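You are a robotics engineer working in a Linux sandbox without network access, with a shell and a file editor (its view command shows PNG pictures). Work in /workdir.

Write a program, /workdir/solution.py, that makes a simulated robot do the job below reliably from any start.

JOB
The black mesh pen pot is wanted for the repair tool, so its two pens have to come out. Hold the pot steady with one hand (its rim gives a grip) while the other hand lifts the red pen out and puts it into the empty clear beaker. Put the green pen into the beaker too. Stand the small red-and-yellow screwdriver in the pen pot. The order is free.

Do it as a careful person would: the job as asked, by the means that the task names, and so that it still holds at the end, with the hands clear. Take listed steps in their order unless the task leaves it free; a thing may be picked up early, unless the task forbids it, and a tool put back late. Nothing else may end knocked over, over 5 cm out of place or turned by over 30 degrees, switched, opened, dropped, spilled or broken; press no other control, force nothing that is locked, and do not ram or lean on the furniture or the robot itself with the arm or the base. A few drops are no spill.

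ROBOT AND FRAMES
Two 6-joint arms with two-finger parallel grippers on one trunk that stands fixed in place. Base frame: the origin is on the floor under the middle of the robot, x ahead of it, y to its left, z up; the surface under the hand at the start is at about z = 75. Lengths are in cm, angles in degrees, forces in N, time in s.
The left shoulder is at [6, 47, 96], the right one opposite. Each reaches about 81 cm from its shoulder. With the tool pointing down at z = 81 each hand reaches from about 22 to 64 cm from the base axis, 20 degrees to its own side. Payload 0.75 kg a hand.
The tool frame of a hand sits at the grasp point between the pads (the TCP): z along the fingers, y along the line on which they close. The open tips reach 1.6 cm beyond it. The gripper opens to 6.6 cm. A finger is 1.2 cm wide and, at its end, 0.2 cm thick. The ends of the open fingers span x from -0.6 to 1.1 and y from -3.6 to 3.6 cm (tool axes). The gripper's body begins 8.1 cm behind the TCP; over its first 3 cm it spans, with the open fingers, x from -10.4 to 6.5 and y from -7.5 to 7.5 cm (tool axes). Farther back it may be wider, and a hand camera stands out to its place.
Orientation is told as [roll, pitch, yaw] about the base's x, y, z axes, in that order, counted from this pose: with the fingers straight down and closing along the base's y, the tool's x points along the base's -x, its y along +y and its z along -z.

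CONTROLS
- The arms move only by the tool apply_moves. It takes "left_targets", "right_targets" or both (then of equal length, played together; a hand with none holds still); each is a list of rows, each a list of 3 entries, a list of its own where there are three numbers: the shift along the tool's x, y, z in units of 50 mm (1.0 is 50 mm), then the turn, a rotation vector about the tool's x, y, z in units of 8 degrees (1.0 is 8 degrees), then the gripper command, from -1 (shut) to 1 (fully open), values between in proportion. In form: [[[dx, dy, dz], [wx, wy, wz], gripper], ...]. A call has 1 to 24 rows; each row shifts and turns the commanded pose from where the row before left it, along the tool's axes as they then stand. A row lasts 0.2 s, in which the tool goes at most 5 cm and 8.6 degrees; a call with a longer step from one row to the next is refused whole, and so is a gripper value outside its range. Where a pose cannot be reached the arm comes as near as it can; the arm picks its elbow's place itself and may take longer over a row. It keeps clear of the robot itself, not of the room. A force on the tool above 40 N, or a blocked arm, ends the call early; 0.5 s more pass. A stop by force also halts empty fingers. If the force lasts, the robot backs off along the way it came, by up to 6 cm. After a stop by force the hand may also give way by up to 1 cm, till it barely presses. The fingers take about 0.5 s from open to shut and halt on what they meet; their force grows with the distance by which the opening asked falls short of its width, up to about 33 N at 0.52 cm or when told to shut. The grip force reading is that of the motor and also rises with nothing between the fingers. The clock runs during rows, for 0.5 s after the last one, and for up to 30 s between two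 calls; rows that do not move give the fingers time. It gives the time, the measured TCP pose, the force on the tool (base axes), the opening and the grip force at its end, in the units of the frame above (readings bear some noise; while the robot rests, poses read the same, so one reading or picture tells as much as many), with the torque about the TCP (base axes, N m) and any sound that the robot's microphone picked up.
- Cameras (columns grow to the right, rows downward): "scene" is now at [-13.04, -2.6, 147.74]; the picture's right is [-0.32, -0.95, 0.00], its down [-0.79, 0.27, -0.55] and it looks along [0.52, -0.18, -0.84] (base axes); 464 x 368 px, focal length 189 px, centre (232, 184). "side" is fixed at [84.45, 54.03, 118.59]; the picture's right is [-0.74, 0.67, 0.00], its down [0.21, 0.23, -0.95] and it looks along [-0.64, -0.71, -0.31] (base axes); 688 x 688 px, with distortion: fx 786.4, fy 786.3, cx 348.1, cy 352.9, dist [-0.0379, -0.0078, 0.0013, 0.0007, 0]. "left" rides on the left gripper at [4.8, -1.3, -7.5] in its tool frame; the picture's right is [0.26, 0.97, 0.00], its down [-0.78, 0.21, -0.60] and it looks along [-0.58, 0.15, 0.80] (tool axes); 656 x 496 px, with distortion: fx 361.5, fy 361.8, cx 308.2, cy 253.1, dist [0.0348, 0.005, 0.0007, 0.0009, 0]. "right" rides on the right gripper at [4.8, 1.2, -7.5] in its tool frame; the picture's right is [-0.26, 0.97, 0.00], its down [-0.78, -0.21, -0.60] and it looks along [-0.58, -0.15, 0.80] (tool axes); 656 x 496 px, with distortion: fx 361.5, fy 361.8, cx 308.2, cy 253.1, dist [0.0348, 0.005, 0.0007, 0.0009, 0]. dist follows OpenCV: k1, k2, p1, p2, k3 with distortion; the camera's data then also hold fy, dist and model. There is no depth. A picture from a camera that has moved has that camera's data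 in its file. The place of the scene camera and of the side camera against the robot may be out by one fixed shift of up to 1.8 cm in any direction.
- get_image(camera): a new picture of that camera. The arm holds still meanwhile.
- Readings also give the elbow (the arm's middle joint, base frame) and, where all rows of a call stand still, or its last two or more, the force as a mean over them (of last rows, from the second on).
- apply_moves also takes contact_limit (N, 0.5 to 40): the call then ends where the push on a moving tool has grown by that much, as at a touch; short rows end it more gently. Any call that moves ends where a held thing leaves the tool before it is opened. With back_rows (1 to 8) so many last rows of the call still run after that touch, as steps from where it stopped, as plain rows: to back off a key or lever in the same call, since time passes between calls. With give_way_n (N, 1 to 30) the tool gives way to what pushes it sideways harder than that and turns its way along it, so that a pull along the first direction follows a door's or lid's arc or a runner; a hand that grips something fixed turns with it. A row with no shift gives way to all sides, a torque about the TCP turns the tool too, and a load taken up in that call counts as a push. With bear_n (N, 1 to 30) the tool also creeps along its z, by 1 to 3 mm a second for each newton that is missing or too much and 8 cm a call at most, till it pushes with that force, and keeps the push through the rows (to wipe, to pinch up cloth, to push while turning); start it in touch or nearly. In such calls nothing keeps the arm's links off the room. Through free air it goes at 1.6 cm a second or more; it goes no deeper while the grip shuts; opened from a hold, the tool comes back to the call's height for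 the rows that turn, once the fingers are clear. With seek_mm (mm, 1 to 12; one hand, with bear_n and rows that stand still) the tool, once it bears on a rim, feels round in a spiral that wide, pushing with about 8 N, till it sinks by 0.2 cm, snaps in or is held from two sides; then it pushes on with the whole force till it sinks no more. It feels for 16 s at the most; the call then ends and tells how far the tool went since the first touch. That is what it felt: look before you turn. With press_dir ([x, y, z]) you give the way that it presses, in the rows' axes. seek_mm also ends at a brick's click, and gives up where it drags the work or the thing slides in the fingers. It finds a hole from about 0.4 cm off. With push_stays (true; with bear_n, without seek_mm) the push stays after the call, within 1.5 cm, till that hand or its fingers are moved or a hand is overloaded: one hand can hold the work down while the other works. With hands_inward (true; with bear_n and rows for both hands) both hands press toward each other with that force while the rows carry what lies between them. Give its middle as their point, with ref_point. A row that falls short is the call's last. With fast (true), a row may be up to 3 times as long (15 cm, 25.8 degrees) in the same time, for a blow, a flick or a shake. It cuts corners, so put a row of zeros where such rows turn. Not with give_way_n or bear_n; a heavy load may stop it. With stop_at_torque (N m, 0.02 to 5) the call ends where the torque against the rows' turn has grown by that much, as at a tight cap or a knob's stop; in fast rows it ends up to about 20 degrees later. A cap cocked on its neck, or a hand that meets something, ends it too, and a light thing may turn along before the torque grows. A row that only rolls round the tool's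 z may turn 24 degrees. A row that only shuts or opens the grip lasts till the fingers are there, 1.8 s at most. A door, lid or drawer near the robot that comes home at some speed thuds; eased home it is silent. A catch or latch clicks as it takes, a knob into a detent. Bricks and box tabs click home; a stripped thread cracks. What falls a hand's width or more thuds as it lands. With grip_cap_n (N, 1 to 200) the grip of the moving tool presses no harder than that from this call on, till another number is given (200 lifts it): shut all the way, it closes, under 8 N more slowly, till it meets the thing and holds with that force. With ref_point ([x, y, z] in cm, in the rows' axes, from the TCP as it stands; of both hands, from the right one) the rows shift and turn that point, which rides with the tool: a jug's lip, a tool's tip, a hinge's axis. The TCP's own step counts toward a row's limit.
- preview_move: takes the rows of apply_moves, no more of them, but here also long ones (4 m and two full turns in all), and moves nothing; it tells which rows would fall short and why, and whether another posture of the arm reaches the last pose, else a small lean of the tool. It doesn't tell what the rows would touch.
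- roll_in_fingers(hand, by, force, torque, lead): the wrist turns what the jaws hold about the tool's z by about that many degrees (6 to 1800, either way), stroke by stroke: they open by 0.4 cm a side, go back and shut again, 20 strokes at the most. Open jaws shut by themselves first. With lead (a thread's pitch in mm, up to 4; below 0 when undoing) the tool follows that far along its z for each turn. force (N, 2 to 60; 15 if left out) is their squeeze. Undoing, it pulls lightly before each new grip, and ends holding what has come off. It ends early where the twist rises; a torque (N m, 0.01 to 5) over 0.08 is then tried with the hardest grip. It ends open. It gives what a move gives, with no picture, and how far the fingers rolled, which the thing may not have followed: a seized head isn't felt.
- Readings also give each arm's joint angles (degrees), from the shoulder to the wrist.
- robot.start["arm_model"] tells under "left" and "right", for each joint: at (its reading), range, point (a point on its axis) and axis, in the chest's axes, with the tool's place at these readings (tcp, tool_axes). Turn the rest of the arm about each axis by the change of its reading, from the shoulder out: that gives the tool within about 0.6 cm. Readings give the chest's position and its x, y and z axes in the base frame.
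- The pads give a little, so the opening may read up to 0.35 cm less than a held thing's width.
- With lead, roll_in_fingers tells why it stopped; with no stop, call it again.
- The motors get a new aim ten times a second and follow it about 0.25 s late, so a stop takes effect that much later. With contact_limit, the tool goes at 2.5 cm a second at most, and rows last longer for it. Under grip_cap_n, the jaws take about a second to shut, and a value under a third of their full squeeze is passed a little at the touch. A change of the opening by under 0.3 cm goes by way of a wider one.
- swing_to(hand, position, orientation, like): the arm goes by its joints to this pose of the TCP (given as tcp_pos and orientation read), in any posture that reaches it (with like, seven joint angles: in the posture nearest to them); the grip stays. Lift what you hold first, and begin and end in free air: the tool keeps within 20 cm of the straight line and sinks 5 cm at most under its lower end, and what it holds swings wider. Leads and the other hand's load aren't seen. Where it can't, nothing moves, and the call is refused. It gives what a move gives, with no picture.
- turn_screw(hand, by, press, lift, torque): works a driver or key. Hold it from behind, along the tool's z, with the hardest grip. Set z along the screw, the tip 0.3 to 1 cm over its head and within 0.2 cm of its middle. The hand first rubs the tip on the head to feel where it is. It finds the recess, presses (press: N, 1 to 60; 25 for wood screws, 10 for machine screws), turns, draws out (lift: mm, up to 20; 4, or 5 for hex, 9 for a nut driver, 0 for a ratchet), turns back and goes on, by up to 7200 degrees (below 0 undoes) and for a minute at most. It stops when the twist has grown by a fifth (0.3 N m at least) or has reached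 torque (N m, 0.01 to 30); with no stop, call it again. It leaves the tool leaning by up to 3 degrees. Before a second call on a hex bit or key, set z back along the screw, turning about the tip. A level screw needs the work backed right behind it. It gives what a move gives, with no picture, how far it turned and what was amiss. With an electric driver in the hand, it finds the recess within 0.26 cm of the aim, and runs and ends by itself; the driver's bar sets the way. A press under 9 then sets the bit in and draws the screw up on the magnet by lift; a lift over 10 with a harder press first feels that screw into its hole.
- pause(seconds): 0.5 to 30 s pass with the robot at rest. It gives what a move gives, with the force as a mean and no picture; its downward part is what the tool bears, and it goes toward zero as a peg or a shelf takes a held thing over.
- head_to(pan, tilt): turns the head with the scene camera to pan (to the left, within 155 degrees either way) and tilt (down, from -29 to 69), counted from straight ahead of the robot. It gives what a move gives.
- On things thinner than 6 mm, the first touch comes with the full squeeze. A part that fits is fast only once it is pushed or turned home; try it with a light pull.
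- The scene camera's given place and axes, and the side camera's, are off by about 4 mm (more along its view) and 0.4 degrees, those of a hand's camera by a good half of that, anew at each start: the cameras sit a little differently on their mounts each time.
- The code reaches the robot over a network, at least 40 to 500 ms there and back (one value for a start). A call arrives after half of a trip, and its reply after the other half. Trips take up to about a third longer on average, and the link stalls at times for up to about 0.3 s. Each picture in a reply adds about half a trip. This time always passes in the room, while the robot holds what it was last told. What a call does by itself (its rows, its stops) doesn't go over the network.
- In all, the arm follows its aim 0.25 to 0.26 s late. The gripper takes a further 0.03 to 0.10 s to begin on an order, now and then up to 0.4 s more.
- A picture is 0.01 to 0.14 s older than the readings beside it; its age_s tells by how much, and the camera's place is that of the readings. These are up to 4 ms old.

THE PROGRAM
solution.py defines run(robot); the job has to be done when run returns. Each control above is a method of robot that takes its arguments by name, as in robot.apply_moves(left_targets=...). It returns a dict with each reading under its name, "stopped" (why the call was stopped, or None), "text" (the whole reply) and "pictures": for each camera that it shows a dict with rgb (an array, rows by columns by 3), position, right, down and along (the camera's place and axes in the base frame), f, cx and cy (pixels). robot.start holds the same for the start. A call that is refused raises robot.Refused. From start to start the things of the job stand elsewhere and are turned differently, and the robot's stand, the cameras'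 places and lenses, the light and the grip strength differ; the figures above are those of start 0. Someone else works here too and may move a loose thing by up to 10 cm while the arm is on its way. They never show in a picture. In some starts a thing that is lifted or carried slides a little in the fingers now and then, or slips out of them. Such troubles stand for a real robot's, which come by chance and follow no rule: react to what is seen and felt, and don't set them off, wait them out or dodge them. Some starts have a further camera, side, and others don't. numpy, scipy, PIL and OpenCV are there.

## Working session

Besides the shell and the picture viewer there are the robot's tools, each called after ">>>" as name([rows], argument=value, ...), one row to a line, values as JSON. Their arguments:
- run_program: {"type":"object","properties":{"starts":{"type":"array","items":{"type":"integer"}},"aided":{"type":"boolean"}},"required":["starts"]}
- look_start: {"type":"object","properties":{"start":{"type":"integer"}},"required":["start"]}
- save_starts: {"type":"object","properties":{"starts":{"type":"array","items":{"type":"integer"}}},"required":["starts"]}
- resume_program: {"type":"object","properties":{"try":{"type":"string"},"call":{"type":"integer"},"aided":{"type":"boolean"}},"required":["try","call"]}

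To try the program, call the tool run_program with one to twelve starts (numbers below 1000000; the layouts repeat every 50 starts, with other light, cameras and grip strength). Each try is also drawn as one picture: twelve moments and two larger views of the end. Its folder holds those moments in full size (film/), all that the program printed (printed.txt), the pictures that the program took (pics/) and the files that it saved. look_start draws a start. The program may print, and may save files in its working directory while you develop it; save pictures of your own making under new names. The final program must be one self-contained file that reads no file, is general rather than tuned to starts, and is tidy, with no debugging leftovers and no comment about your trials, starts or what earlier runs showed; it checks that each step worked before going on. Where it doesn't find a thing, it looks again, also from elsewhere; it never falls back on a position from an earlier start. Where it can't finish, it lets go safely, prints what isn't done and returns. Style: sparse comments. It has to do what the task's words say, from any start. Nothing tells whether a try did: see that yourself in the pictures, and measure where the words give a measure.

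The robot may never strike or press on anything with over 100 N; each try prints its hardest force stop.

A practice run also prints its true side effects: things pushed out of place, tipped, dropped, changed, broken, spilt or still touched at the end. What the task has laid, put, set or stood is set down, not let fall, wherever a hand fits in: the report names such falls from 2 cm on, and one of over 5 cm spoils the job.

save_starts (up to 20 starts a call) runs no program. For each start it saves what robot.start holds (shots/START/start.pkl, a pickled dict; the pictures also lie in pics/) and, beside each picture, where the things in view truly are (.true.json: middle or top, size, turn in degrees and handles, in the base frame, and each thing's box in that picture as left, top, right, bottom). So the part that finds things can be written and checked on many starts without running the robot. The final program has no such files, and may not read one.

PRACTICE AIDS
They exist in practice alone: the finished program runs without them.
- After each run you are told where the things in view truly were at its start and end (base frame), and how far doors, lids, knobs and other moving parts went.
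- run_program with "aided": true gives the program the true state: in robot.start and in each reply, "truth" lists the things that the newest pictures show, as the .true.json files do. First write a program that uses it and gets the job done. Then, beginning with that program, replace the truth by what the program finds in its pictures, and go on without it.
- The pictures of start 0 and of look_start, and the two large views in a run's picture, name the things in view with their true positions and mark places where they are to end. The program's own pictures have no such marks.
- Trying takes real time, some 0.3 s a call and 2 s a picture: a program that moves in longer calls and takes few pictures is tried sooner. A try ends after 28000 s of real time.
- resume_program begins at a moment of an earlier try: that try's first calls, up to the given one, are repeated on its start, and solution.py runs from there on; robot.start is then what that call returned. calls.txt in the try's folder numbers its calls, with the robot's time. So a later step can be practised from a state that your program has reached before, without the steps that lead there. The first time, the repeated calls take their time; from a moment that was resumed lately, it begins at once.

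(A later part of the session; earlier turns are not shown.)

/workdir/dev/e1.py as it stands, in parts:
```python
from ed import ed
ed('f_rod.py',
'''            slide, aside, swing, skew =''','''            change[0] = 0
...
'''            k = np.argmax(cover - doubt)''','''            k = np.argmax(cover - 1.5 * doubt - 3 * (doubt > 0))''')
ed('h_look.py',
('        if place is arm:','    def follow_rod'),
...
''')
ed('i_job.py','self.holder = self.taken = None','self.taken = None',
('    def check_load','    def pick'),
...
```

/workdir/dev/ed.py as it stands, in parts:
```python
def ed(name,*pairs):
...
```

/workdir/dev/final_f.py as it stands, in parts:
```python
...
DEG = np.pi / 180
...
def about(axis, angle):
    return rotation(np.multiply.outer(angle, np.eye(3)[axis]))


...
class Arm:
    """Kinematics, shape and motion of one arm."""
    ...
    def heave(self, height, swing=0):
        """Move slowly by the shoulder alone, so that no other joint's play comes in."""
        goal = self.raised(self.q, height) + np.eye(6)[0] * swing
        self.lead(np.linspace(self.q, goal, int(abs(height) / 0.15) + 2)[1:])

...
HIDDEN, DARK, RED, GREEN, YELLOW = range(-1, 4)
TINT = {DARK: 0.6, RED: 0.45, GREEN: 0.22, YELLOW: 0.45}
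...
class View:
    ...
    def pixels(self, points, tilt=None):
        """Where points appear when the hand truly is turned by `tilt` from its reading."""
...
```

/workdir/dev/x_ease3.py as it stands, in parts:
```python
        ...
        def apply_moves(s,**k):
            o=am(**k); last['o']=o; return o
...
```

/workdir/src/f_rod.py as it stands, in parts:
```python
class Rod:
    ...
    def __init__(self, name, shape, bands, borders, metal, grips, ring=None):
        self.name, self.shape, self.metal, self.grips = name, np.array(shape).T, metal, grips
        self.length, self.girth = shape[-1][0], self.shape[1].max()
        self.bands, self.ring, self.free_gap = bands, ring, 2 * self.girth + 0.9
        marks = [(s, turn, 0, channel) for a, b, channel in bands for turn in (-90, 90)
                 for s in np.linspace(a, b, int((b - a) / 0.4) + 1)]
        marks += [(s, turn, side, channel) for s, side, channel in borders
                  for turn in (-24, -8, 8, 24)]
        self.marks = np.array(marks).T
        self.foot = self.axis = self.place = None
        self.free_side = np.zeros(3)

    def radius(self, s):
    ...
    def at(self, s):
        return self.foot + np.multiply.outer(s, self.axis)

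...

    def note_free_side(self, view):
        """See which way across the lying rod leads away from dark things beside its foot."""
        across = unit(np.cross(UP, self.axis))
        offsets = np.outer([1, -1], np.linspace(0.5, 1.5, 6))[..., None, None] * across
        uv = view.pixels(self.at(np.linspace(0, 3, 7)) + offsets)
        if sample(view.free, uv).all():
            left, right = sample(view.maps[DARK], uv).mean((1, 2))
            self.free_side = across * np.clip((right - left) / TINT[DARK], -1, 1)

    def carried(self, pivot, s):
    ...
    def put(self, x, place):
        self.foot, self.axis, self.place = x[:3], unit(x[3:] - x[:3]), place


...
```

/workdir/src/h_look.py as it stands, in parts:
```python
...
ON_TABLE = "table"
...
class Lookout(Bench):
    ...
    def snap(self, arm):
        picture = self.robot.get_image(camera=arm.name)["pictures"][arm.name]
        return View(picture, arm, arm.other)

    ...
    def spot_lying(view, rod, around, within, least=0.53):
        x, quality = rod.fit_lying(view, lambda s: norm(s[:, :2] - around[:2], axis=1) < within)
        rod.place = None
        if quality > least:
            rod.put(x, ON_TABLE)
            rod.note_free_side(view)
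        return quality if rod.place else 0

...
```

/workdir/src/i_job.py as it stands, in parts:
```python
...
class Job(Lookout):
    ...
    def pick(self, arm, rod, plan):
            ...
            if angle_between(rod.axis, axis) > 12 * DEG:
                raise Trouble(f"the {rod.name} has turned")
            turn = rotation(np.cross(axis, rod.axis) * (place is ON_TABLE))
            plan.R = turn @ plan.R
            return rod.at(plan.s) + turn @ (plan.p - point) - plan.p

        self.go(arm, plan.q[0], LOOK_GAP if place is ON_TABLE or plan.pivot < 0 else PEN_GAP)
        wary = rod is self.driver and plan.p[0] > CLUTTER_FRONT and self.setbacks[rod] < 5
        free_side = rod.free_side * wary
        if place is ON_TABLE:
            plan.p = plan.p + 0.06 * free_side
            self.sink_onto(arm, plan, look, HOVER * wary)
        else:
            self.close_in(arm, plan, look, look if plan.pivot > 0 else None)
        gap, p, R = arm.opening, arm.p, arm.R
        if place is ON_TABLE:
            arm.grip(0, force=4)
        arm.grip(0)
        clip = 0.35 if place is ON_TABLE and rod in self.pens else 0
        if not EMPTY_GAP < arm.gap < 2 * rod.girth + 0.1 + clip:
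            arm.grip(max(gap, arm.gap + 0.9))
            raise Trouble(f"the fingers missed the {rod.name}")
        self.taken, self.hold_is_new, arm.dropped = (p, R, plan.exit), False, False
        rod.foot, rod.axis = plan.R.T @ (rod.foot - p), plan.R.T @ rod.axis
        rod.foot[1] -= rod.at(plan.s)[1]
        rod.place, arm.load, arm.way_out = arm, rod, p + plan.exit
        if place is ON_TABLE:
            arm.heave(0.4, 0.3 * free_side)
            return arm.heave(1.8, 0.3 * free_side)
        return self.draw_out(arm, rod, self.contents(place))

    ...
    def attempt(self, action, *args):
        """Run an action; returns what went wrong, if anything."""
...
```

View /tmp/m.png

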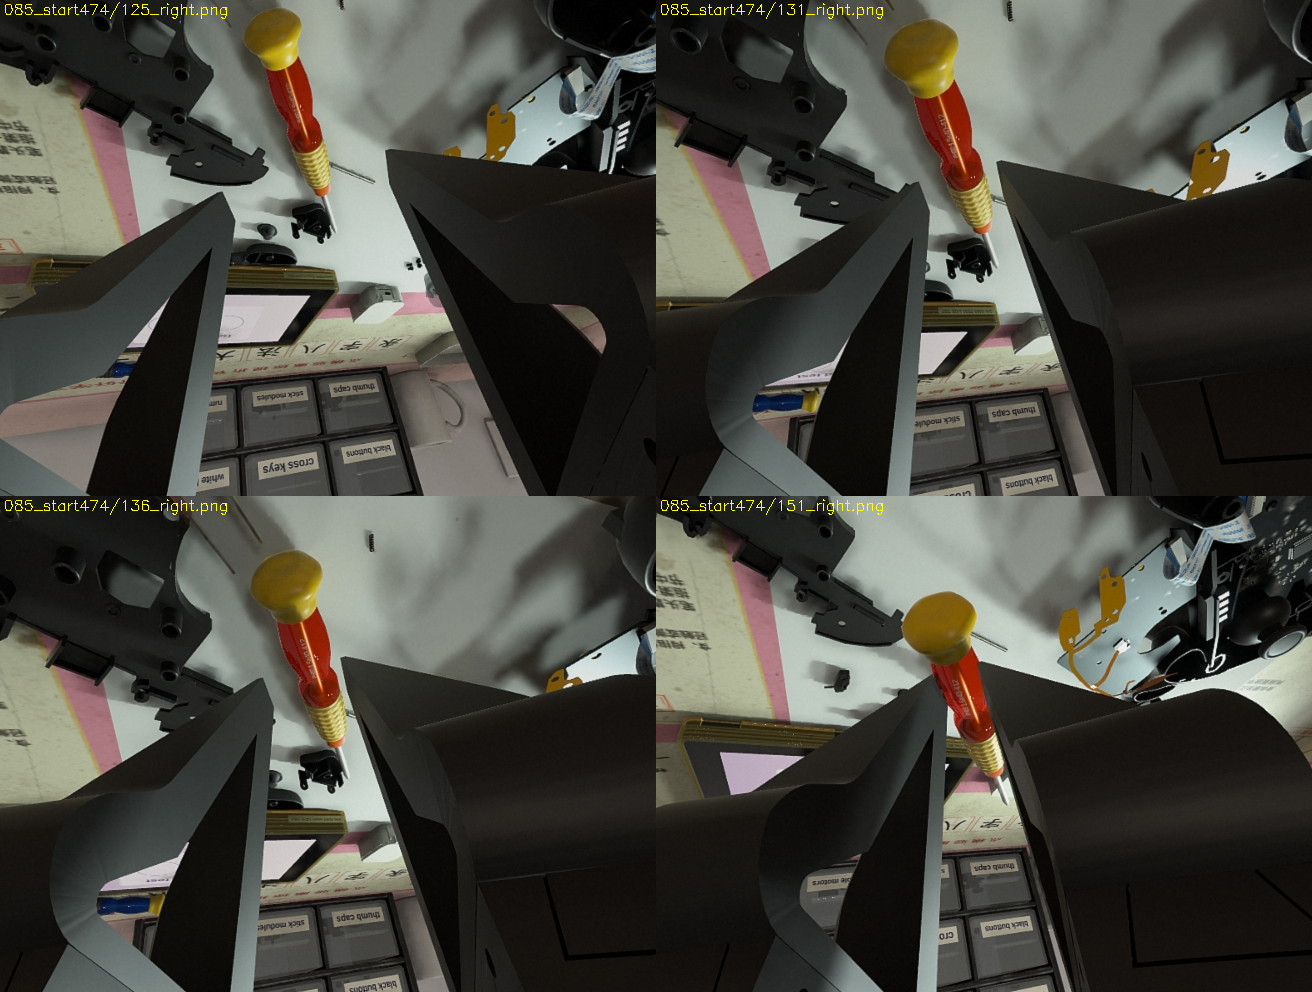

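```bash
cd /workdir && cat > solution.py <<'E'
def run(robot):
    s = robot.start
    print({k: s[k] for k in s if k.startswith("right_") and "joint" not in k})
    robot.get_image(camera="right")
E
cat src/b_arm.py
```

```text
# ---------------------------------------------------------------- arms

# Spheres (x, y, z, radius) in the tool frame: camera housing, hand camera, wrist and rail.
HAND_BODY = np.array(
    [[x, y, z, 1.9] for x, z in ((-9.2, -11.2), (-7.2, -12.2)) for y in (-1, 1)]
    + [[-4.7, 0, -12.8, 1.7], [5.3, -1.3, -8.1, 1.1], [5.3, 1.3, -8.1, 1.1]]
    + [[-0.4, 0, -12, 3.2], [0, 0, -16, 3.2], [0, 0, -20, 3.6]]
    + [[0, y, -9.2, 2.0] for y in np.linspace(-6.1, 6.1, 6)]
    + [[x, y, -10.2, 1.3] for x in (-2, 2) for y in (-3, 3)])
FINGER = np.array([
    [0.3, 0.2, 1.1, 0.65], [0.2, 0.4, 0.1, 0.85], [0.1, 0.8, -1.2, 1.15], [-0.9, 1.3, -2.8, 1.1],
    [0.8, 1.3, -2.8, 1.1], [-1.4, 1.7, -4.8, 1.5], [1.4, 1.7, -4.8, 1.5], [0, 1.7, -6.8, 2.1]])
FOREARM, HOUSING, FINGERS_AND_LOAD = slice(0, 7), slice(11, 15), slice(11 + len(HAND_BODY), None)
TIP, PINCH = np.array([0.3, 0.0, 1.67]), np.array([0.3, 0.0, 1.22])
# How far friction lets each joint trail its command, and what each cm of outreach adds.
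PLAY = np.array([0.03, 0.3, 0.3, 0.2, 0.2, 0.1]) * DEG
PLAY_PER_CM = np.array([0, 0.016, 0, 0, 0, 0]) * DEG
EFFORT = np.array([1, 1, 1, 0.6, 0.5, 0.35])


def finger_frame(p, R, gap, points):
    """How far points lie beyond the fingers' edges, their pads and their tips."""
    x, y, z = np.moveaxis((points - p[..., None, :]) @ R - TIP, -1, 0)
    return 0.96 * np.maximum(x - 0.5 + 0.21 * z, -x - 0.5 + 0.35 * z), abs(y) - gap / 2, z


def finger_room(p, R, gap, spheres):
    """Clearance between the two wedge-shaped fingers and some spheres."""
    x, y, z = finger_frame(p, R, gap, spheres[:, :3])
    through = np.maximum(-0.097 * z - y, 0.93 * (y - 0.27 + 0.4 * z))
    return (outside(outside(x, through), z) - spheres[:, 3]).min(-1)


def bite(p, R, gap, points):
    """How deep the best placed of some points lies in the space that the fingers close on."""
    x, y, z = finger_frame(p, R, gap, points)
    return -outside(outside(x, y - 0.13), z).min(-1)


class Arm:
    """Kinematics, shape and motion of one arm."""

    def __init__(self, robot, name):
        self.robot, self.name = robot, name
        model = robot.start["arm_model"][name]
        points = np.array(model["point"])
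        self.shoulder = points[1] + robot.start["chest position"]
        self.limits = np.delete(model["range"], 2, 0) * DEG
        self.limits[4, 0] = 10 * DEG
        self.upper, self.fore = norm(points[3] - points[1]), norm(points[5] - points[3])
        self.length = norm(model["tcp"] - points[5])
        waist = np.sign(model["axis"][0][2]) * model["at"][0] * DEG
        out, _, up = about(2, -waist) @ (points[3] - points[1])
        self.crook = np.arctan2(out, up) - model["at"][1] * DEG
        self.read(robot.start)
        self.command = self.p, self.R
        self.slack = np.zeros(6)
        self.tilt = np.zeros(3)
        self.opening, self.dropped = FULL_GAP, False
        self.other = self.load = self.way_out = None
        self.eye = self.sight = None

    def read(self, reply):
        self.p = np.array(reply[self.name + "_tcp_pos"], float)
        self.R = Rotation.from_euler(
            "xyz", reply[self.name + "_orientation"], degrees=True).as_matrix() * [-1, 1, -1]
        self.gap = reply[self.name + "_finger_gap"]
        self.q = self.solve(self.p, self.R)

    def forward(self, q):
        """TCP, tool axes, elbow and wrist at joint angles q."""
        q = np.moveaxis(q, -1, 0)
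        elbow = self.shoulder + self.upper * heading(q[0], q[1] + self.crook)
        wrist = elbow + self.fore * heading(q[0], q[1] + q[2])
        R = about(2, q[0]) @ about(1, q[1] + q[2]) @ about(2, q[3])
        R = R @ about(1, q[4]) @ about(2, q[5])
        return wrist + self.length * R[..., 2], R, elbow, wrist

    def solve(self, p, R):
        w = p - self.length * R[..., 2] - self.shoulder
        cosine = (dot(w, w) - self.upper ** 2 - self.fore ** 2) / (2 * self.upper * self.fore)
        bend = np.arccos(np.clip(cosine, -1, 1))
        waist = np.arctan2(w[..., 1], w[..., 0])
        lift = np.arctan2(norm(w[..., :2], axis=-1), w[..., 2]) - np.arctan2(
            self.fore * np.sin(bend), self.upper + self.fore * np.cos(bend))
        M = inverse(about(2, waist) @ about(1, lift + bend)) @ R
        return np.stack([waist, lift - self.crook, bend + self.crook,
                         np.arctan2(M[..., 1, 2], M[..., 0, 2]),
                         np.arccos(np.clip(M[..., 2, 2], -1, 1)),
                         np.arctan2(M[..., 2, 1], -M[..., 2, 0])], -1)

    def leeway(self, q):
        """How far the posture is from a joint's end, a straight wrist or full stretch."""
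        ends = np.minimum(q - self.limits[:, 0], self.limits[:, 1] - q).min(-1) - 6 * DEG
        return np.minimum(ends, (q[..., 2] - self.crook - 18 * DEG) / 2)

    def spheres(self, q, gap=None):
        """Centres and radii: links, body of the hand, fingers, load."""
        p, R, elbow, wrist = self.forward(q)
        finger = FINGER + [0, (self.gap if gap is None else gap) / 2, 0, 0]
        load = [self.load.spheres()] if self.load else []
        local = np.vstack([HAND_BODY, finger, finger * [1, -1, 1, 1]] + load)
        hand = p[..., None, :] + local[:, :3] @ inverse(R)
        t = np.linspace(0.15, 1, 7)[:, None]
        fore = wrist[..., None, :] * (1 - t) + elbow[..., None, :] * t
        upper = elbow[..., None, :] * (1 - t[::2]) + self.shoulder * t[::2]
        return np.concatenate([fore, upper, hand], -2), np.r_[[3.8] * 7, [5] * 4, local[:, 3]]

    def send(self, poses, opening=None, rest=2, **options):
        """Lead the commanded pose through the poses."""
        self.opening = self.opening if opening is None else opening
        grip = float(np.clip(2 * self.opening / FULL_GAP - 1, -1, 1))
        rows, (p0, R0) = [], self.command
        for p, R in poses + [poses[-1] if poses else self.command] * rest:
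            shift, turn = (p - p0) / 5, rotvec(R0.T @ R) / (8 * DEG)
            count = int(max(norm(shift), norm(turn)) / 0.95) + 1
            for axes in R0 @ rotation(np.outer(np.arange(count) / count, turn * 8 * DEG)):
                rows.append([(shift @ axes / count).tolist(), (turn / count).tolist(), grip])
            p0, R0 = p, R
        for first in range(0, len(rows), 24):
            targets = {self.name + "_targets": rows[first:first + 24]}
            reply = self.robot.apply_moves(**targets, **options)
            self.read(reply)
            if reply["stopped"] or "out of reach" in reply["text"]:
                self.dropped |= "left the tool" in reply["text"]
                for arm in (self, self.other):
                    arm.read(reply)
                    arm.command, arm.slack = (arm.p, arm.R), np.zeros(6)
                raise Trouble(f"the {self.name} arm stopped: {reply['stopped'] or 'out of reach'}")
        self.command = p0, R0

    def lead(self, postures, opening=None):
        """Go through postures, aiming past each by the joints' play."""
        bias = self.solve(*self.command) - self.q - self.slack
        # The waist bears no weight and makes up most of its lag by itself.
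        bias[0] *= 0.4
        aims, last = [], self.q
        for q in postures:
            moving = abs(q - last) > np.where((q - last) * self.slack > 0, 1e-6, 0.08 * DEG)
            play = PLAY + PLAY_PER_CM * norm((self.forward(q)[3] - self.shoulder)[:2])
            self.slack = np.where(moving, np.sign(q - last) * play, self.slack)
            last = np.where(moving, q, last)
            aims.append(last + bias + self.slack)
        self.send(list(zip(*self.forward(np.array(aims))[:2])), opening)

    def follow(self, corners, opening=None):
        """Go straight in joint space from one posture to the next."""
        postures, q = [], self.q
        for goal in corners:
            p, R = self.forward(np.linspace(q, goal, 21))[:2]
            shift = norm(np.diff(p, axis=0), axis=1).max() / (2.0 if self.load else 3.0)
            turn = max(norm(rotvec(inverse(R[:-1]) @ R[1:]), axis=1).max(), max(abs(goal - q)) / 20)
            # Near full stretch, the joints' friction reads as a large force.
            stretched = min(q[2], goal[2]) - self.crook < 32 * DEG
            count = int(20 * max(shift, turn / (5.5 * DEG)) * (1 + stretched)) + 1
            postures += list(np.linspace(q, goal, count + 1)[1:])
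            q = goal
        self.lead(postures, opening)

    def glide(self, p, R, step=1.0, opening=None):
        """Go along a straight line."""
        turn = rotvec(R @ self.R.T)
        count = int(max(norm(p - self.p) / step, norm(turn) / (4 * DEG))) + 1
        t = np.arange(1, count + 1)[:, None] / count
        self.lead(self.solve(self.p + t * (p - self.p), rotation(t * turn) @ self.R), opening)

    def settle(self, p, R):
        for _ in range(3):
            if norm(p - self.p) > 0.19:
                self.glide(p, R)

    def creep(self, p, R):
        """Go on in short stages, and no farther than one in which the hand is held up."""
        # In the first stage, joints that reverse take up their play.
        way, allowance = p - self.p, 0.25
        for point in np.linspace(self.p, p, int(norm(way) / 0.85) + 2)[1:]:
            self.glide(point, R, step=0.35)
            if (point - self.p) @ unit(way) > (0.65 if self.load else 0.45) + allowance:
                break
            allowance = 0

    def raised(self, q, height):
        """The posture in which the shoulder alone has raised the hand."""
        return q - np.eye(6)[1] * height / norm((self.forward(q)[0] - self.shoulder)[:2])

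    def heave(self, height, aside=0):
        """Move up and aside by the shoulder alone, so that no other joint's play comes in."""
        goal, sweep = self.raised(self.q, height), np.cross(UP, self.p - self.shoulder)
        goal[0] += dot(aside, sweep) / dot(sweep, sweep)
        self.lead(np.linspace(self.q, goal, int(abs(height) / 0.15) + 2)[1:])

    def lower(self, goal, touching):
        """Sink in ever smaller steps unless held up; returns the height left over the goal."""
        lag, across = 0, self.R[:, 1]
        while (height := self.p[2] - goal[2]) > 0.08 and lag < 0.8:
            before, step = self.p[2], max(height - 0.6, height / 3, 0.07)
            end = self.forward(self.raised(self.q, -height))[0]
            self.heave(-step, dot(goal - end, across) * across)
            sunk = before - self.p[2]
            lag = max(lag + step - sunk, 0)
            if touching and sunk < 0.04 and (lag > 0.4 or height < 0.25):
                break
        return self.p[2] - goal[2]

    def grip(self, opening, force=200):
        self.send([], opening, rest=6, grip_cap_n=force)
```

>>> resume_program(try="085_start474", call=120)

```text
start 474: the program ran to its end; ended at 310 s after 1 calls; force stops 0; side effects: screwdriver is still touched; picture: runs/086_start474/film.png
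truly, at the start (base frame, cm): pen pot middle [24.6, -8.4, 79.9], turned -53.0 degrees; pen middle [24.4, -9.5, 81.4], turned -52.0 degrees; beaker top [30.4, 9.6, 75.4], turned 48.0 degrees; pen middle [25.8, -8.4, 81.4], turned -56.0 degrees; red screwdriver middle [58.1, -12.2, 75.7], turned -151.0 degrees; pen pot top [24.6, -8.4, 75.4], turned -53.0 degrees; lab beaker middle [30.3, 9.5, 79.7], turned 48.0 degrees; pair of tweezers middle [48.2, -19.9, 75.5], turned -134.0 degrees; tweezer leg middle [47.8, -21.1, 75.5], turned to -0.0 degrees (shut 0.0, open 4.0); thumb stick middle [47.6, -2.0, 78.2], turned to -0.0 degrees (shut 0.0, open 20.0); swivel cap middle [52.9, -15.1, 75.8], turned to -0.0 degrees (shut 0.0, open 360.0); inner frame middle [54.3, -19.3, 75.7], turned -123.0 degrees; ribbon loop middle [52.1, -5.3, 78.1], turned to -0.0 degrees (shut 0.0, open 50.0); ribbon cable middle [50.4, -4.3, 77.7], turned to 0.1 degrees (shut 0.0, open 50.0); flex contact pad middle [54.6, -7.7, 78.3], turned to 1.5 degrees (shut 0.0, open 50.0); worn battery pack middle [46.8, -4.4, 75.3], turned -34.0 degrees
truly, at the end (base frame, cm): pen pot middle [25.0, -8.5, 79.9], turned -49.0 degrees; pen middle [30.5, 8.6, 81.5], turned -62.0 degrees; beaker top [30.4, 9.6, 75.4], turned 48.0 degrees; pen middle [31.4, 9.1, 81.5], turned -66.0 degrees; red screwdriver middle [58.1, -12.2, 75.7], turned -151.0 degrees; pen pot top [25.0, -8.5, 75.4], turned -49.0 degrees; swivel cap middle [52.9, -15.1, 75.8], turned to -0.2 degrees (shut 0.0, open 360.0); tiny spring middle [51.9, -13.1, 75.1], turned -90.0 degrees; inner frame middle [54.3, -19.3, 75.7], turned -123.0 degrees; hinge pin middle [58.6, -10.1, 75.1], turned -109.0 degrees; flex contact pad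 middle [54.6, -7.7, 78.3], turned to 1.5 degrees (shut 0.0, open 50.0); shoulder trigger middle [61.7, -11.3, 75.7], turned -95.0 degrees; small button middle [62.2, -17.3, 75.3], turned -90.0 degrees; torn rubber dome middle [63.2, -13.5, 75.3], turned -90.0 degrees; ribbon loop middle [52.1, -5.3, 78.1], turned to -0.0 degrees (shut 0.0, open 50.0); tweezer leg middle [47.8, -21.1, 75.5], turned to -0.0 degrees (shut 0.0, open 4.0)
truly, parts that move: tweezer leg turns from 0 (shut) to 4 (open) degrees: -0 at the start, -0 to -0 on the way, -0 at the end; thumb stick turns from 0 (shut) to 20 (open) degrees: -0 at the start, -0 to -0 on the way, -0 at the end; swivel cap turns from 0 (shut) to 360 (open) degrees: -0 at the start, -0.2 to -0 on the way, -0.2 at the end; ribbon loop turns from 0 (shut) to 50 (open) degrees: -0 at the start, -0 to -0 on the way, -0 at the end; ribbon cable turns from 0 (shut) to 50 (open) degrees: 0.1 at the start, 0.1 to 0.1 on the way, 0.1 at the end; flex contact pad turns from 0 (shut) to 50 (open) degrees: 1.5 at the start, 1.5 to 1.5 on the way, 1.5 at the end; thumb stick turns from 0 (shut) to 20 (open) degrees: -0 at the start, -0 to -0 on the way, -0 at the end; thumb stick turns from 0 (shut) to 20 (open) degrees: -0 at the start, -0 to -0 on the way, -0 at the end
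{'right_tcp_pos': [54.06, -13.34, 77.49], 'right_orientation': [-0.3, -22.3, 36.0], 'right_ft_force': [-7.3, -3.3, 5.4], 'right_mean force': [-7.71, -5.01, 4.75], 'right_moment': [-0.03, -0.13, 0.0], 'right_finger_gap': 1.23, 'right_grasp_force': 3.8, 'right_elbow': [27.2, -32.2, 112.2]}
```

>>> resume_program(try="085_start474", call=122)

```text
start 474: the program ran to its end; ended at 314 s after 1 calls; force stops 0; side effects: trigger right tipped; trigger right was pushed out of place; screwdriver is still touched; picture: runs/087_start474/film.png
truly, at the start (base frame, cm): pen pot middle [24.6, -8.4, 79.9], turned -53.0 degrees; pen middle [24.4, -9.5, 81.4], turned -52.0 degrees; beaker top [30.4, 9.6, 75.4], turned 48.0 degrees; pen middle [25.8, -8.4, 81.4], turned -56.0 degrees; red screwdriver middle [58.1, -12.2, 75.7], turned -151.0 degrees; pen pot top [24.6, -8.4, 75.4], turned -53.0 degrees; lab beaker middle [30.3, 9.5, 79.7], turned 48.0 degrees; pair of tweezers middle [48.2, -19.9, 75.5], turned -134.0 degrees; tweezer leg middle [47.8, -21.1, 75.5], turned to -0.0 degrees (shut 0.0, open 4.0); thumb stick middle [47.6, -2.0, 78.2], turned to -0.0 degrees (shut 0.0, open 20.0); swivel cap middle [52.9, -15.1, 75.8], turned to -0.0 degrees (shut 0.0, open 360.0); inner frame middle [54.3, -19.3, 75.7], turned -123.0 degrees; ribbon loop middle [52.1, -5.3, 78.1], turned to -0.0 degrees (shut 0.0, open 50.0); ribbon cable middle [50.4, -4.3, 77.7], turned to 0.1 degrees (shut 0.0, open 50.0); flex contact pad middle [54.6, -7.7, 78.3], turned to 1.5 degrees (shut 0.0, open 50.0); worn battery pack middle [46.8, -4.4, 75.3], turned -34.0 degrees
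truly, at the end (base frame, cm): pen pot middle [25.0, -8.5, 79.9], turned -49.0 degrees; pen middle [30.5, 8.6, 81.5], turned -62.0 degrees; beaker top [30.4, 9.6, 75.4], turned 48.0 degrees; pen middle [31.4, 9.1, 81.5], turned -66.0 degrees; red screwdriver middle [58.0, -12.1, 75.7], turned -151.0 degrees; pen pot top [25.0, -8.5, 75.4], turned -49.0 degrees; swivel cap middle [52.8, -15.0, 75.9], turned to -0.5 degrees (shut 0.0, open 360.0); tiny spring middle [51.9, -13.1, 75.1], turned -90.0 degrees; inner frame middle [54.3, -19.3, 75.7], turned -123.0 degrees; hinge pin middle [58.6, -10.1, 75.1], turned -109.0 degrees; flex contact pad middle [54.6, -7.7, 78.3], turned to 1.5 degrees (shut 0.0, open 50.0); shoulder trigger middle [61.4, -10.4, 76.0], turned -139.0 degrees; small button middle [62.2, -17.3, 75.3], turned -90.0 degrees; torn rubber dome middle [63.2, -13.5, 75.3], turned -90.0 degrees; ribbon loop middle [52.1, -5.3, 78.1], turned to -0.0 degrees (shut 0.0, open 50.0); tweezer leg middle [47.8, -21.1, 75.5], turned to -0.0 degrees (shut 0.0, open 4.0)
truly, parts that move: tweezer leg turns from 0 (shut) to 4 (open) degrees: -0 at the start, -0 to -0 on the way, -0 at the end; thumb stick turns from 0 (shut) to 20 (open) degrees: -0 at the start, -0 to -0 on the way, -0 at the end; swivel cap turns from 0 (shut) to 360 (open) degrees: -0 at the start, -0.8 to -0 on the way, -0.5 at the end; ribbon loop turns from 0 (shut) to 50 (open) degrees: -0 at the start, -0 to -0 on the way, -0 at the end; ribbon cable turns from 0 (shut) to 50 (open) degrees: 0.1 at the start, 0.1 to 0.1 on the way, 0.1 at the end; flex contact pad turns from 0 (shut) to 50 (open) degrees: 1.5 at the start, 1.5 to 1.5 on the way, 1.5 at the end
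{'right_tcp_pos': [54.01, -13.23, 77.56], 'right_orientation': [-0.6, -22.3, 36.1], 'right_ft_force': [12.5, 8.9, -7.5], 'right_mean force': [12.75, 7.94, -8.01], 'right_moment': [-0.12, 0.23, -0.04], 'right_finger_gap': 1.14, 'right_grasp_force': 28.3, 'right_elbow': [27.2, -32.1, 112.3]}
```

>>> resume_program(try="085_start474", call=121)

```text
start 474: the program ran to its end; ended at 312 s after 1 calls; force stops 0; side effects: screwdriver is still touched; picture: runs/088_start474/film.png
truly, at the start (base frame, cm): pen pot middle [24.6, -8.4, 79.9], turned -53.0 degrees; pen middle [24.4, -9.5, 81.4], turned -52.0 degrees; beaker top [30.4, 9.6, 75.4], turned 48.0 degrees; pen middle [25.8, -8.4, 81.4], turned -56.0 degrees; red screwdriver middle [58.1, -12.2, 75.7], turned -151.0 degrees; pen pot top [24.6, -8.4, 75.4], turned -53.0 degrees; lab beaker middle [30.3, 9.5, 79.7], turned 48.0 degrees; pair of tweezers middle [48.2, -19.9, 75.5], turned -134.0 degrees; tweezer leg middle [47.8, -21.1, 75.5], turned to -0.0 degrees (shut 0.0, open 4.0); thumb stick middle [47.6, -2.0, 78.2], turned to -0.0 degrees (shut 0.0, open 20.0); swivel cap middle [52.9, -15.1, 75.8], turned to -0.0 degrees (shut 0.0, open 360.0); inner frame middle [54.3, -19.3, 75.7], turned -123.0 degrees; ribbon loop middle [52.1, -5.3, 78.1], turned to -0.0 degrees (shut 0.0, open 50.0); ribbon cable middle [50.4, -4.3, 77.7], turned to 0.1 degrees (shut 0.0, open 50.0); flex contact pad middle [54.6, -7.7, 78.3], turned to 1.5 degrees (shut 0.0, open 50.0); worn battery pack middle [46.8, -4.4, 75.3], turned -34.0 degrees
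truly, at the end (base frame, cm): pen pot middle [25.0, -8.5, 79.9], turned -49.0 degrees; pen middle [30.5, 8.6, 81.5], turned -62.0 degrees; beaker top [30.4, 9.6, 75.4], turned 48.0 degrees; pen middle [31.4, 9.1, 81.5], turned -66.0 degrees; red screwdriver middle [58.2, -12.2, 75.7], turned -151.0 degrees; pen pot top [25.0, -8.5, 75.4], turned -49.0 degrees; swivel cap middle [53.0, -15.1, 75.8], turned to -0.8 degrees (shut 0.0, open 360.0); tiny spring middle [51.9, -13.1, 75.1], turned -90.0 degrees; inner frame middle [54.3, -19.3, 75.7], turned -123.0 degrees; hinge pin middle [58.6, -10.1, 75.1], turned -109.0 degrees; flex contact pad middle [54.6, -7.7, 78.3], turned to 1.5 degrees (shut 0.0, open 50.0); shoulder trigger middle [61.7, -11.3, 75.7], turned -96.0 degrees; small button middle [62.2, -17.3, 75.3], turned -90.0 degrees; torn rubber dome middle [63.2, -13.5, 75.3], turned -90.0 degrees; ribbon loop middle [52.1, -5.3, 78.1], turned to -0.0 degrees (shut 0.0, open 50.0); tweezer leg middle [47.8, -21.1, 75.5], turned to -0.0 degrees (shut 0.0, open 4.0)
truly, parts that move: tweezer leg turns from 0 (shut) to 4 (open) degrees: -0 at the start, -0 to -0 on the way, -0 at the end; thumb stick turns from 0 (shut) to 20 (open) degrees: -0 at the start, -0 to -0 on the way, -0 at the end; swivel cap turns from 0 (shut) to 360 (open) degrees: -0 at the start, -0.8 to -0 on the way, -0.8 at the end; ribbon loop turns from 0 (shut) to 50 (open) degrees: -0 at the start, -0 to -0 on the way, -0 at the end; ribbon cable turns from 0 (shut) to 50 (open) degrees: 0.1 at the start, 0.1 to 0.1 on the way, 0.1 at the end; flex contact pad turns from 0 (shut) to 50 (open) degrees: 1.5 at the start, 1.5 to 1.5 on the way, 1.5 at the end
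{'right_tcp_pos': [54.18, -13.37, 77.49], 'right_orientation': [-0.6, -22.5, 36.2], 'right_ft_force': [3.7, 3.2, 5.8], 'right_mean force': [1.92, 1.01, 4.89], 'right_moment': [-0.21, 0.37, -0.06], 'right_finger_gap': 1.14, 'right_grasp_force': 28.3, 'right_elbow': [27.2, -32.2, 112.2]}
```

```bash
cd /workdir && ls runs/08[678]_start474/pics | tail -40; python - <<'E'
import cv2,glob,numpy as np
ims=[]
for r in ('086','088','087'):
    f=sorted(glob.glob(f'/workdir/runs/{r}_start474/pics/*right.png'))[-1]
    im=cv2.imread(f)[190:350,250:410]; ims.append(cv2.resize(im,None,fx=3.2,fy=3.2,interpolation=cv2.INTER_CUBIC))
cv2.imwrite('/tmp/m.png',np.clip((np.hstack(ims)/255.)**0.6*255,0,255).astype('uint8'))
E
```

```text
runs/086_start474/pics:
147_right.json
147_right.png

runs/087_start474/pics:
150_right.json
150_right.png

runs/088_start474/pics:
149_right.json
149_right.png
```

View /tmp/m.png

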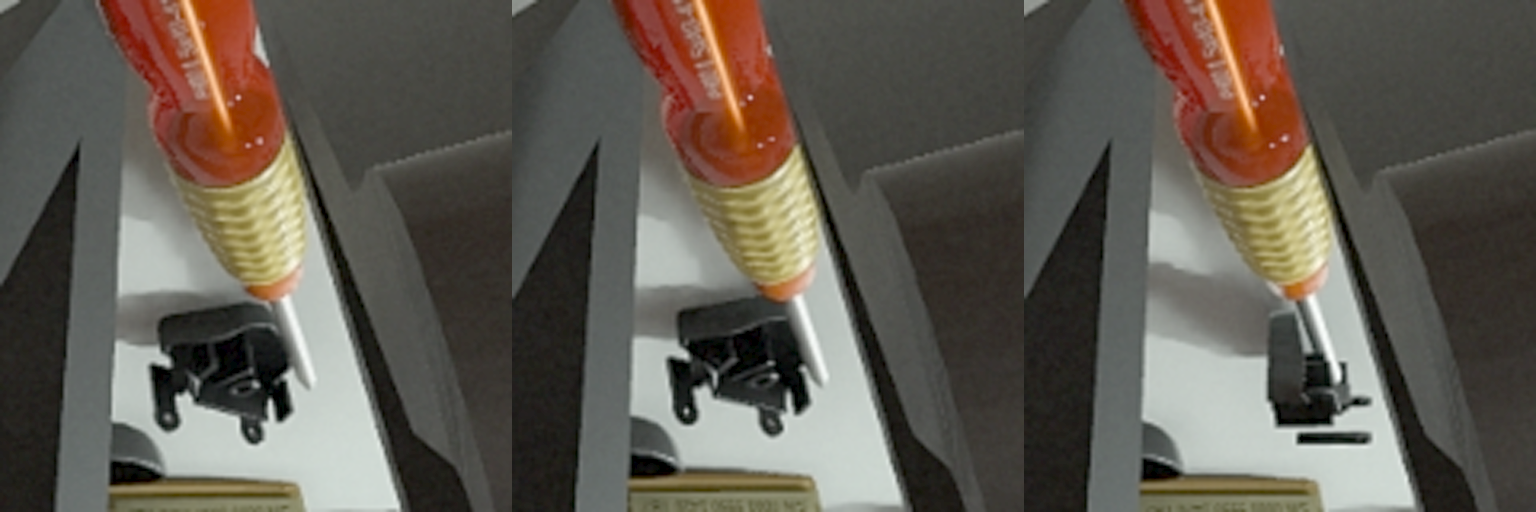

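```bash
cd /workdir && cat > solution.py <<'E'
def run(robot):
    g = 2*2.2/6.6-1
    def show(r, tag):
        print(tag, r["right_tcp_pos"], r["right_orientation"], r["right_finger_gap"])
        robot.get_image(camera="right")
    show(robot.start, "start")
    for k in range(7):
        show(robot.apply_moves(right_targets=[[[0, 0.02, 0], [0, 0, 0], g]]*(4 if k == 0 else 1) + [[[0,0,0],[0,0,0],g]]*2), k)
E
cat > dev/crops.py <<'E'
import cv2,glob,sys,numpy as np
run,cols=sys.argv[1],int(sys.argv[2]); x0,y0,w,h=map(int,sys.argv[3:7]); z=float(sys.argv[7])
ims=[]
for f in sorted(glob.glob(f'/workdir/runs/{run}/pics/*right.png')):
    im=cv2.resize(cv2.imread(f)[y0:y0+h,x0:x0+w],None,fx=z,fy=z,interpolation=cv2.INTER_CUBIC)
    im=np.clip((im/255.)**0.7*255,0,255).astype('uint8'); cv2.putText(im,f.split('/')[-1][:3],(3,14),0,0.5,(0,255,255)); ims.append(im)
while len(ims)%cols: ims.append(ims[0]*0)
cv2.imwrite('/tmp/m.png',np.vstack([np.hstack(ims[i:i+cols]) for i in range(0,len(ims),cols)]))
E
```

```text
(no output)
```

>>> resume_program(try="085_start474", call=119)

```text
start 474: the program ran to its end; ended at 321 s after 15 calls; force stops 0; side effects: trigger right tipped; trigger right was pushed out of place; screwdriver is still touched; paper is still touched; picture: runs/089_start474/film.png
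truly, at the start (base frame, cm): pen pot middle [24.6, -8.4, 79.9], turned -53.0 degrees; pen middle [24.4, -9.5, 81.4], turned -52.0 degrees; beaker top [30.4, 9.6, 75.4], turned 48.0 degrees; pen middle [25.8, -8.4, 81.4], turned -56.0 degrees; red screwdriver middle [58.1, -12.2, 75.7], turned -151.0 degrees; pen pot top [24.6, -8.4, 75.4], turned -53.0 degrees; lab beaker middle [30.3, 9.5, 79.7], turned 48.0 degrees; pair of tweezers middle [48.2, -19.9, 75.5], turned -134.0 degrees; tweezer leg middle [47.8, -21.1, 75.5], turned to -0.0 degrees (shut 0.0, open 4.0); thumb stick middle [47.6, -2.0, 78.2], turned to -0.0 degrees (shut 0.0, open 20.0); swivel cap middle [52.9, -15.1, 75.8], turned to -0.0 degrees (shut 0.0, open 360.0); inner frame middle [54.3, -19.3, 75.7], turned -123.0 degrees; ribbon loop middle [52.1, -5.3, 78.1], turned to -0.0 degrees (shut 0.0, open 50.0); ribbon cable middle [50.4, -4.3, 77.7], turned to 0.1 degrees (shut 0.0, open 50.0); flex contact pad middle [54.6, -7.7, 78.3], turned to 1.5 degrees (shut 0.0, open 50.0); worn battery pack middle [46.8, -4.4, 75.3], turned -34.0 degrees
truly, at the end (base frame, cm): pen pot middle [25.0, -8.5, 79.9], turned -49.0 degrees; pen middle [30.5, 8.6, 81.5], turned -62.0 degrees; beaker top [30.4, 9.6, 75.4], turned 48.0 degrees; pen middle [31.4, 9.1, 81.5], turned -66.0 degrees; red screwdriver middle [57.9, -11.9, 75.7], turned -151.0 degrees; pen pot top [25.0, -8.5, 75.4], turned -49.0 degrees; swivel cap middle [52.7, -14.8, 75.8], turned to 0.1 degrees (shut 0.0, open 360.0); tiny spring middle [51.9, -13.1, 75.1], turned -90.0 degrees; inner frame middle [54.3, -19.3, 75.7], turned -123.0 degrees; flex contact pad middle [54.6, -7.7, 78.3], turned to 1.5 degrees (shut 0.0, open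 50.0); hinge pin middle [58.6, -10.0, 75.1], turned -113.0 degrees; ribbon loop middle [52.1, -5.3, 78.1], turned to -0.0 degrees (shut 0.0, open 50.0); shoulder trigger middle [62.7, -11.3, 76.3], turned -136.0 degrees; small button middle [62.2, -17.3, 75.3], turned -90.0 degrees; torn rubber dome middle [63.1, -13.5, 75.3], turned -90.0 degrees; key board middle [55.6, -4.1, 77.2], turned -90.0 degrees
truly, parts that move: tweezer leg turns from 0 (shut) to 4 (open) degrees: -0 at the start, -0 to -0 on the way, -0 at the end; thumb stick turns from 0 (shut) to 20 (open) degrees: -0 at the start, -0 to -0 on the way, -0 at the end; swivel cap turns from 0 (shut) to 360 (open) degrees: -0 at the start, -0 to 0.1 on the way, 0.1 at the end; ribbon loop turns from 0 (shut) to 50 (open) degrees: -0 at the start, -0 to -0 on the way, -0 at the end; ribbon cable turns from 0 (shut) to 50 (open) degrees: 0.1 at the start, 0.1 to 0.1 on the way, 0.1 at the end; flex contact pad turns from 0 (shut) to 50 (open) degrees: 1.5 at the start, 1.5 to 1.5 on the way, 1.5 at the end; thumb stick turns from 0 (shut) to 20 (open) degrees: -0 at the start, -0 to -0 on the way, -0 at the end; thumb stick turns from 0 (shut) to 20 (open) degrees: -0 at the start, -0 to -0 on the way, -0 at the end
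start [54.12, -13.37, 77.54] [-0.6, -22.4, 36.3] 2.2
0 [53.96, -13.14, 77.51] [-0.6, -22.3, 36.1] 2.2
1 [53.9, -13.08, 77.43] [-0.6, -22.4, 36.1] 2.2
2 [53.83, -13.02, 77.39] [-0.6, -22.3, 36.1] 2.2
3 [53.7, -12.92, 77.33] [-0.6, -22.3, 36.1] 2.2
4 [53.63, -12.85, 77.26] [-0.6, -22.2, 36.1] 2.2
5 [53.55, -12.8, 77.21] [-0.6, -22.1, 36.2] 2.2
6 [53.49, -12.7, 77.16] [-0.6, -22.1, 36.2] 2.2
```

```bash
cd /workdir; python dev/crops.py 089_start474 4 240 190 150 150 2.5
```

```text
(no output)
```

View /tmp/m.png

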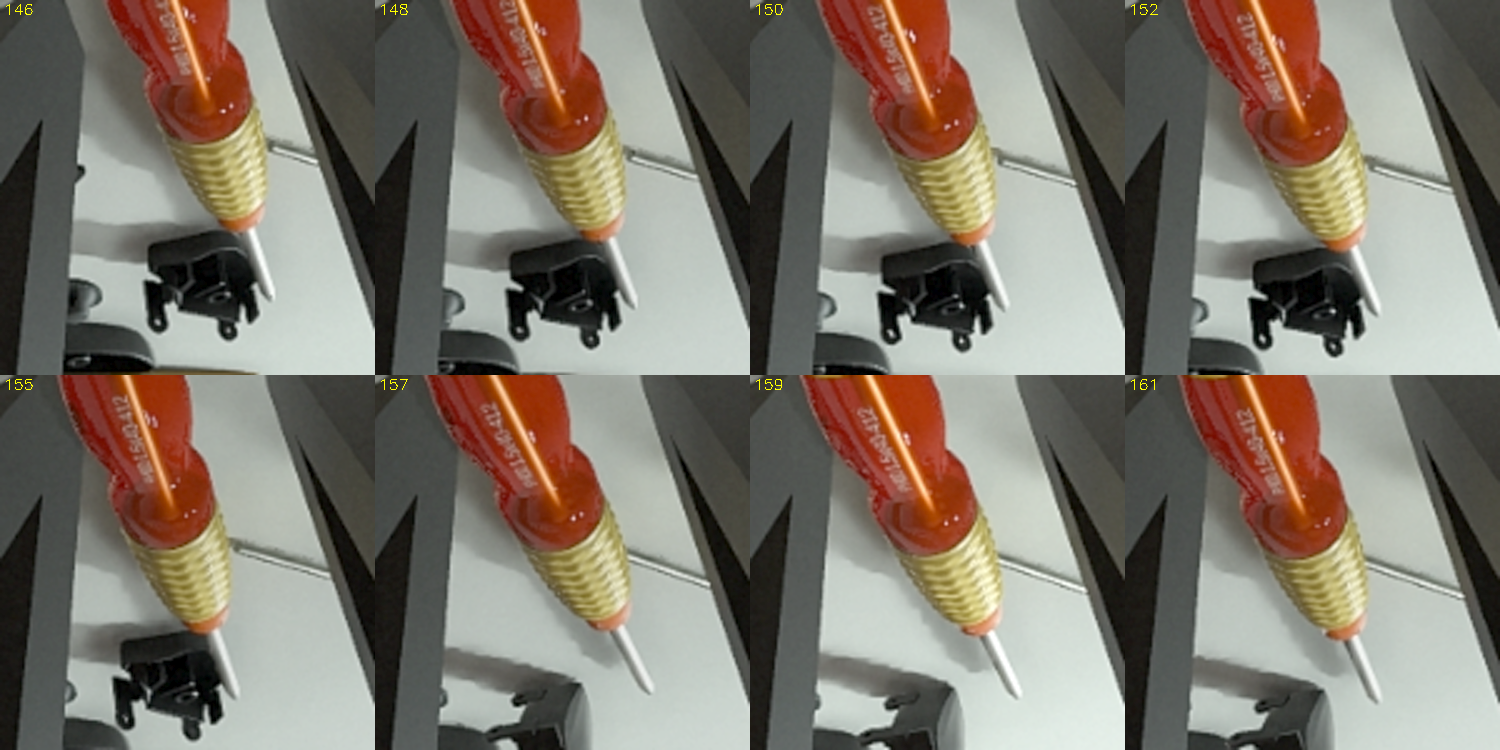

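```bash
cd /workdir/dev && python - <<'E'
from ed import ed
ed('f_rod.py', "        self.free_side = np.zeros(3)\n", "        self.free_turn = 0\n",
'''    def note_free_side(self, view):
        """See which way across the lying rod leads away from dark things beside its foot."""
''','''    def note_free_turn(self, view):
        """See which sense of turning takes the lying rod's foot away from dark things beside it."""
''',
"            self.free_side = across * np.clip((right - left) / TINT[DARK], -1, 1)\n",
"            self.free_turn = np.clip((left - right) / TINT[DARK], -1, 1)\n")
ed('h_look.py', "rod.note_free_side(view)", "rod.note_free_turn(view)")
ed('i_job.py', '''        free_side = rod.free_side * wary
        if place is ON_TABLE:
            plan.p = plan.p + 0.06 * free_side
''', '''        if wary:
            # Fingers set askew about the point that it rests on swing its tip clear as they shut.
            askew, rest = about(2, 3 * DEG * rod.free_turn), rod.at(6.5)
            plan.p, plan.R = rest + askew @ (plan.p - rest), askew @ plan.R
        if place is ON_TABLE:
''',
'''        rod.foot, rod.axis = plan.R.T @ (rod.foot - p), plan.R.T @ rod.axis
        rod.foot[1] -= rod.at(plan.s)[1]
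        rod.place, arm.load, arm.way_out = arm, rod, p + plan.exit
        if place is ON_TABLE:
            arm.heave(0.4, 0.3 * free_side)
            return arm.heave(1.8, 0.3 * free_side)
''', '''        rod.put(np.ravel((rod.at([0, 1]) - p) @ plan.R * [1, 0, 1]), arm)
        arm.load, arm.way_out = rod, p + plan.exit
        if place is ON_TABLE:
            return arm.heave(2.2)
''')
E
cd .. && grep -n "heave(" dev/final_f.py; python dev/build.py && cat > dev/picktest.py <<'E'


def run(robot):
    job = Job(robot)
    job.rods, job.pens = [job.driver], []
    grip = Arm.grip
    def logged(arm, opening, force=200):
        if opening == 0 and force == 4:
            robot.get_image(camera=arm.name); print(arm.name, "turn", round(job.driver.free_turn, 2), arm.p, end=" ")
        grip(arm, opening, force)
        if opening == 0:
            robot.get_image(camera=arm.name); print(arm.p, arm.gap, end=" ")
    Arm.grip = logged
    for arm in job.arms:
        job.attempt(job.tune, arm)
    for _ in range(10):
        job.attempt(job.step, [job.driver])
        if job.driver.place in job.arms:
            arm = job.driver.place
            v = job.snap(arm)
            print("pivot", round(np.arctan2(-job.driver.axis[0], -job.driver.axis[2]) / DEG), "TIP", *np.round(v.pixels(arm.p + arm.R @ job.driver.at(2.5))).astype(int))
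            return
E
cat dev/picktest.py >> solution.py
```

```text
286:    def heave(self, height, swing=0):
298:            self.heave(-step, dot(goal - end, across) * dot(sweep, across) / dot(sweep, sweep))
1376:                arm.heave(1.7)
1377:            arm.heave(plan.p[2] + 0.65 - arm.p[2])
1475:            return arm.heave(2.2)
1679 lines
```

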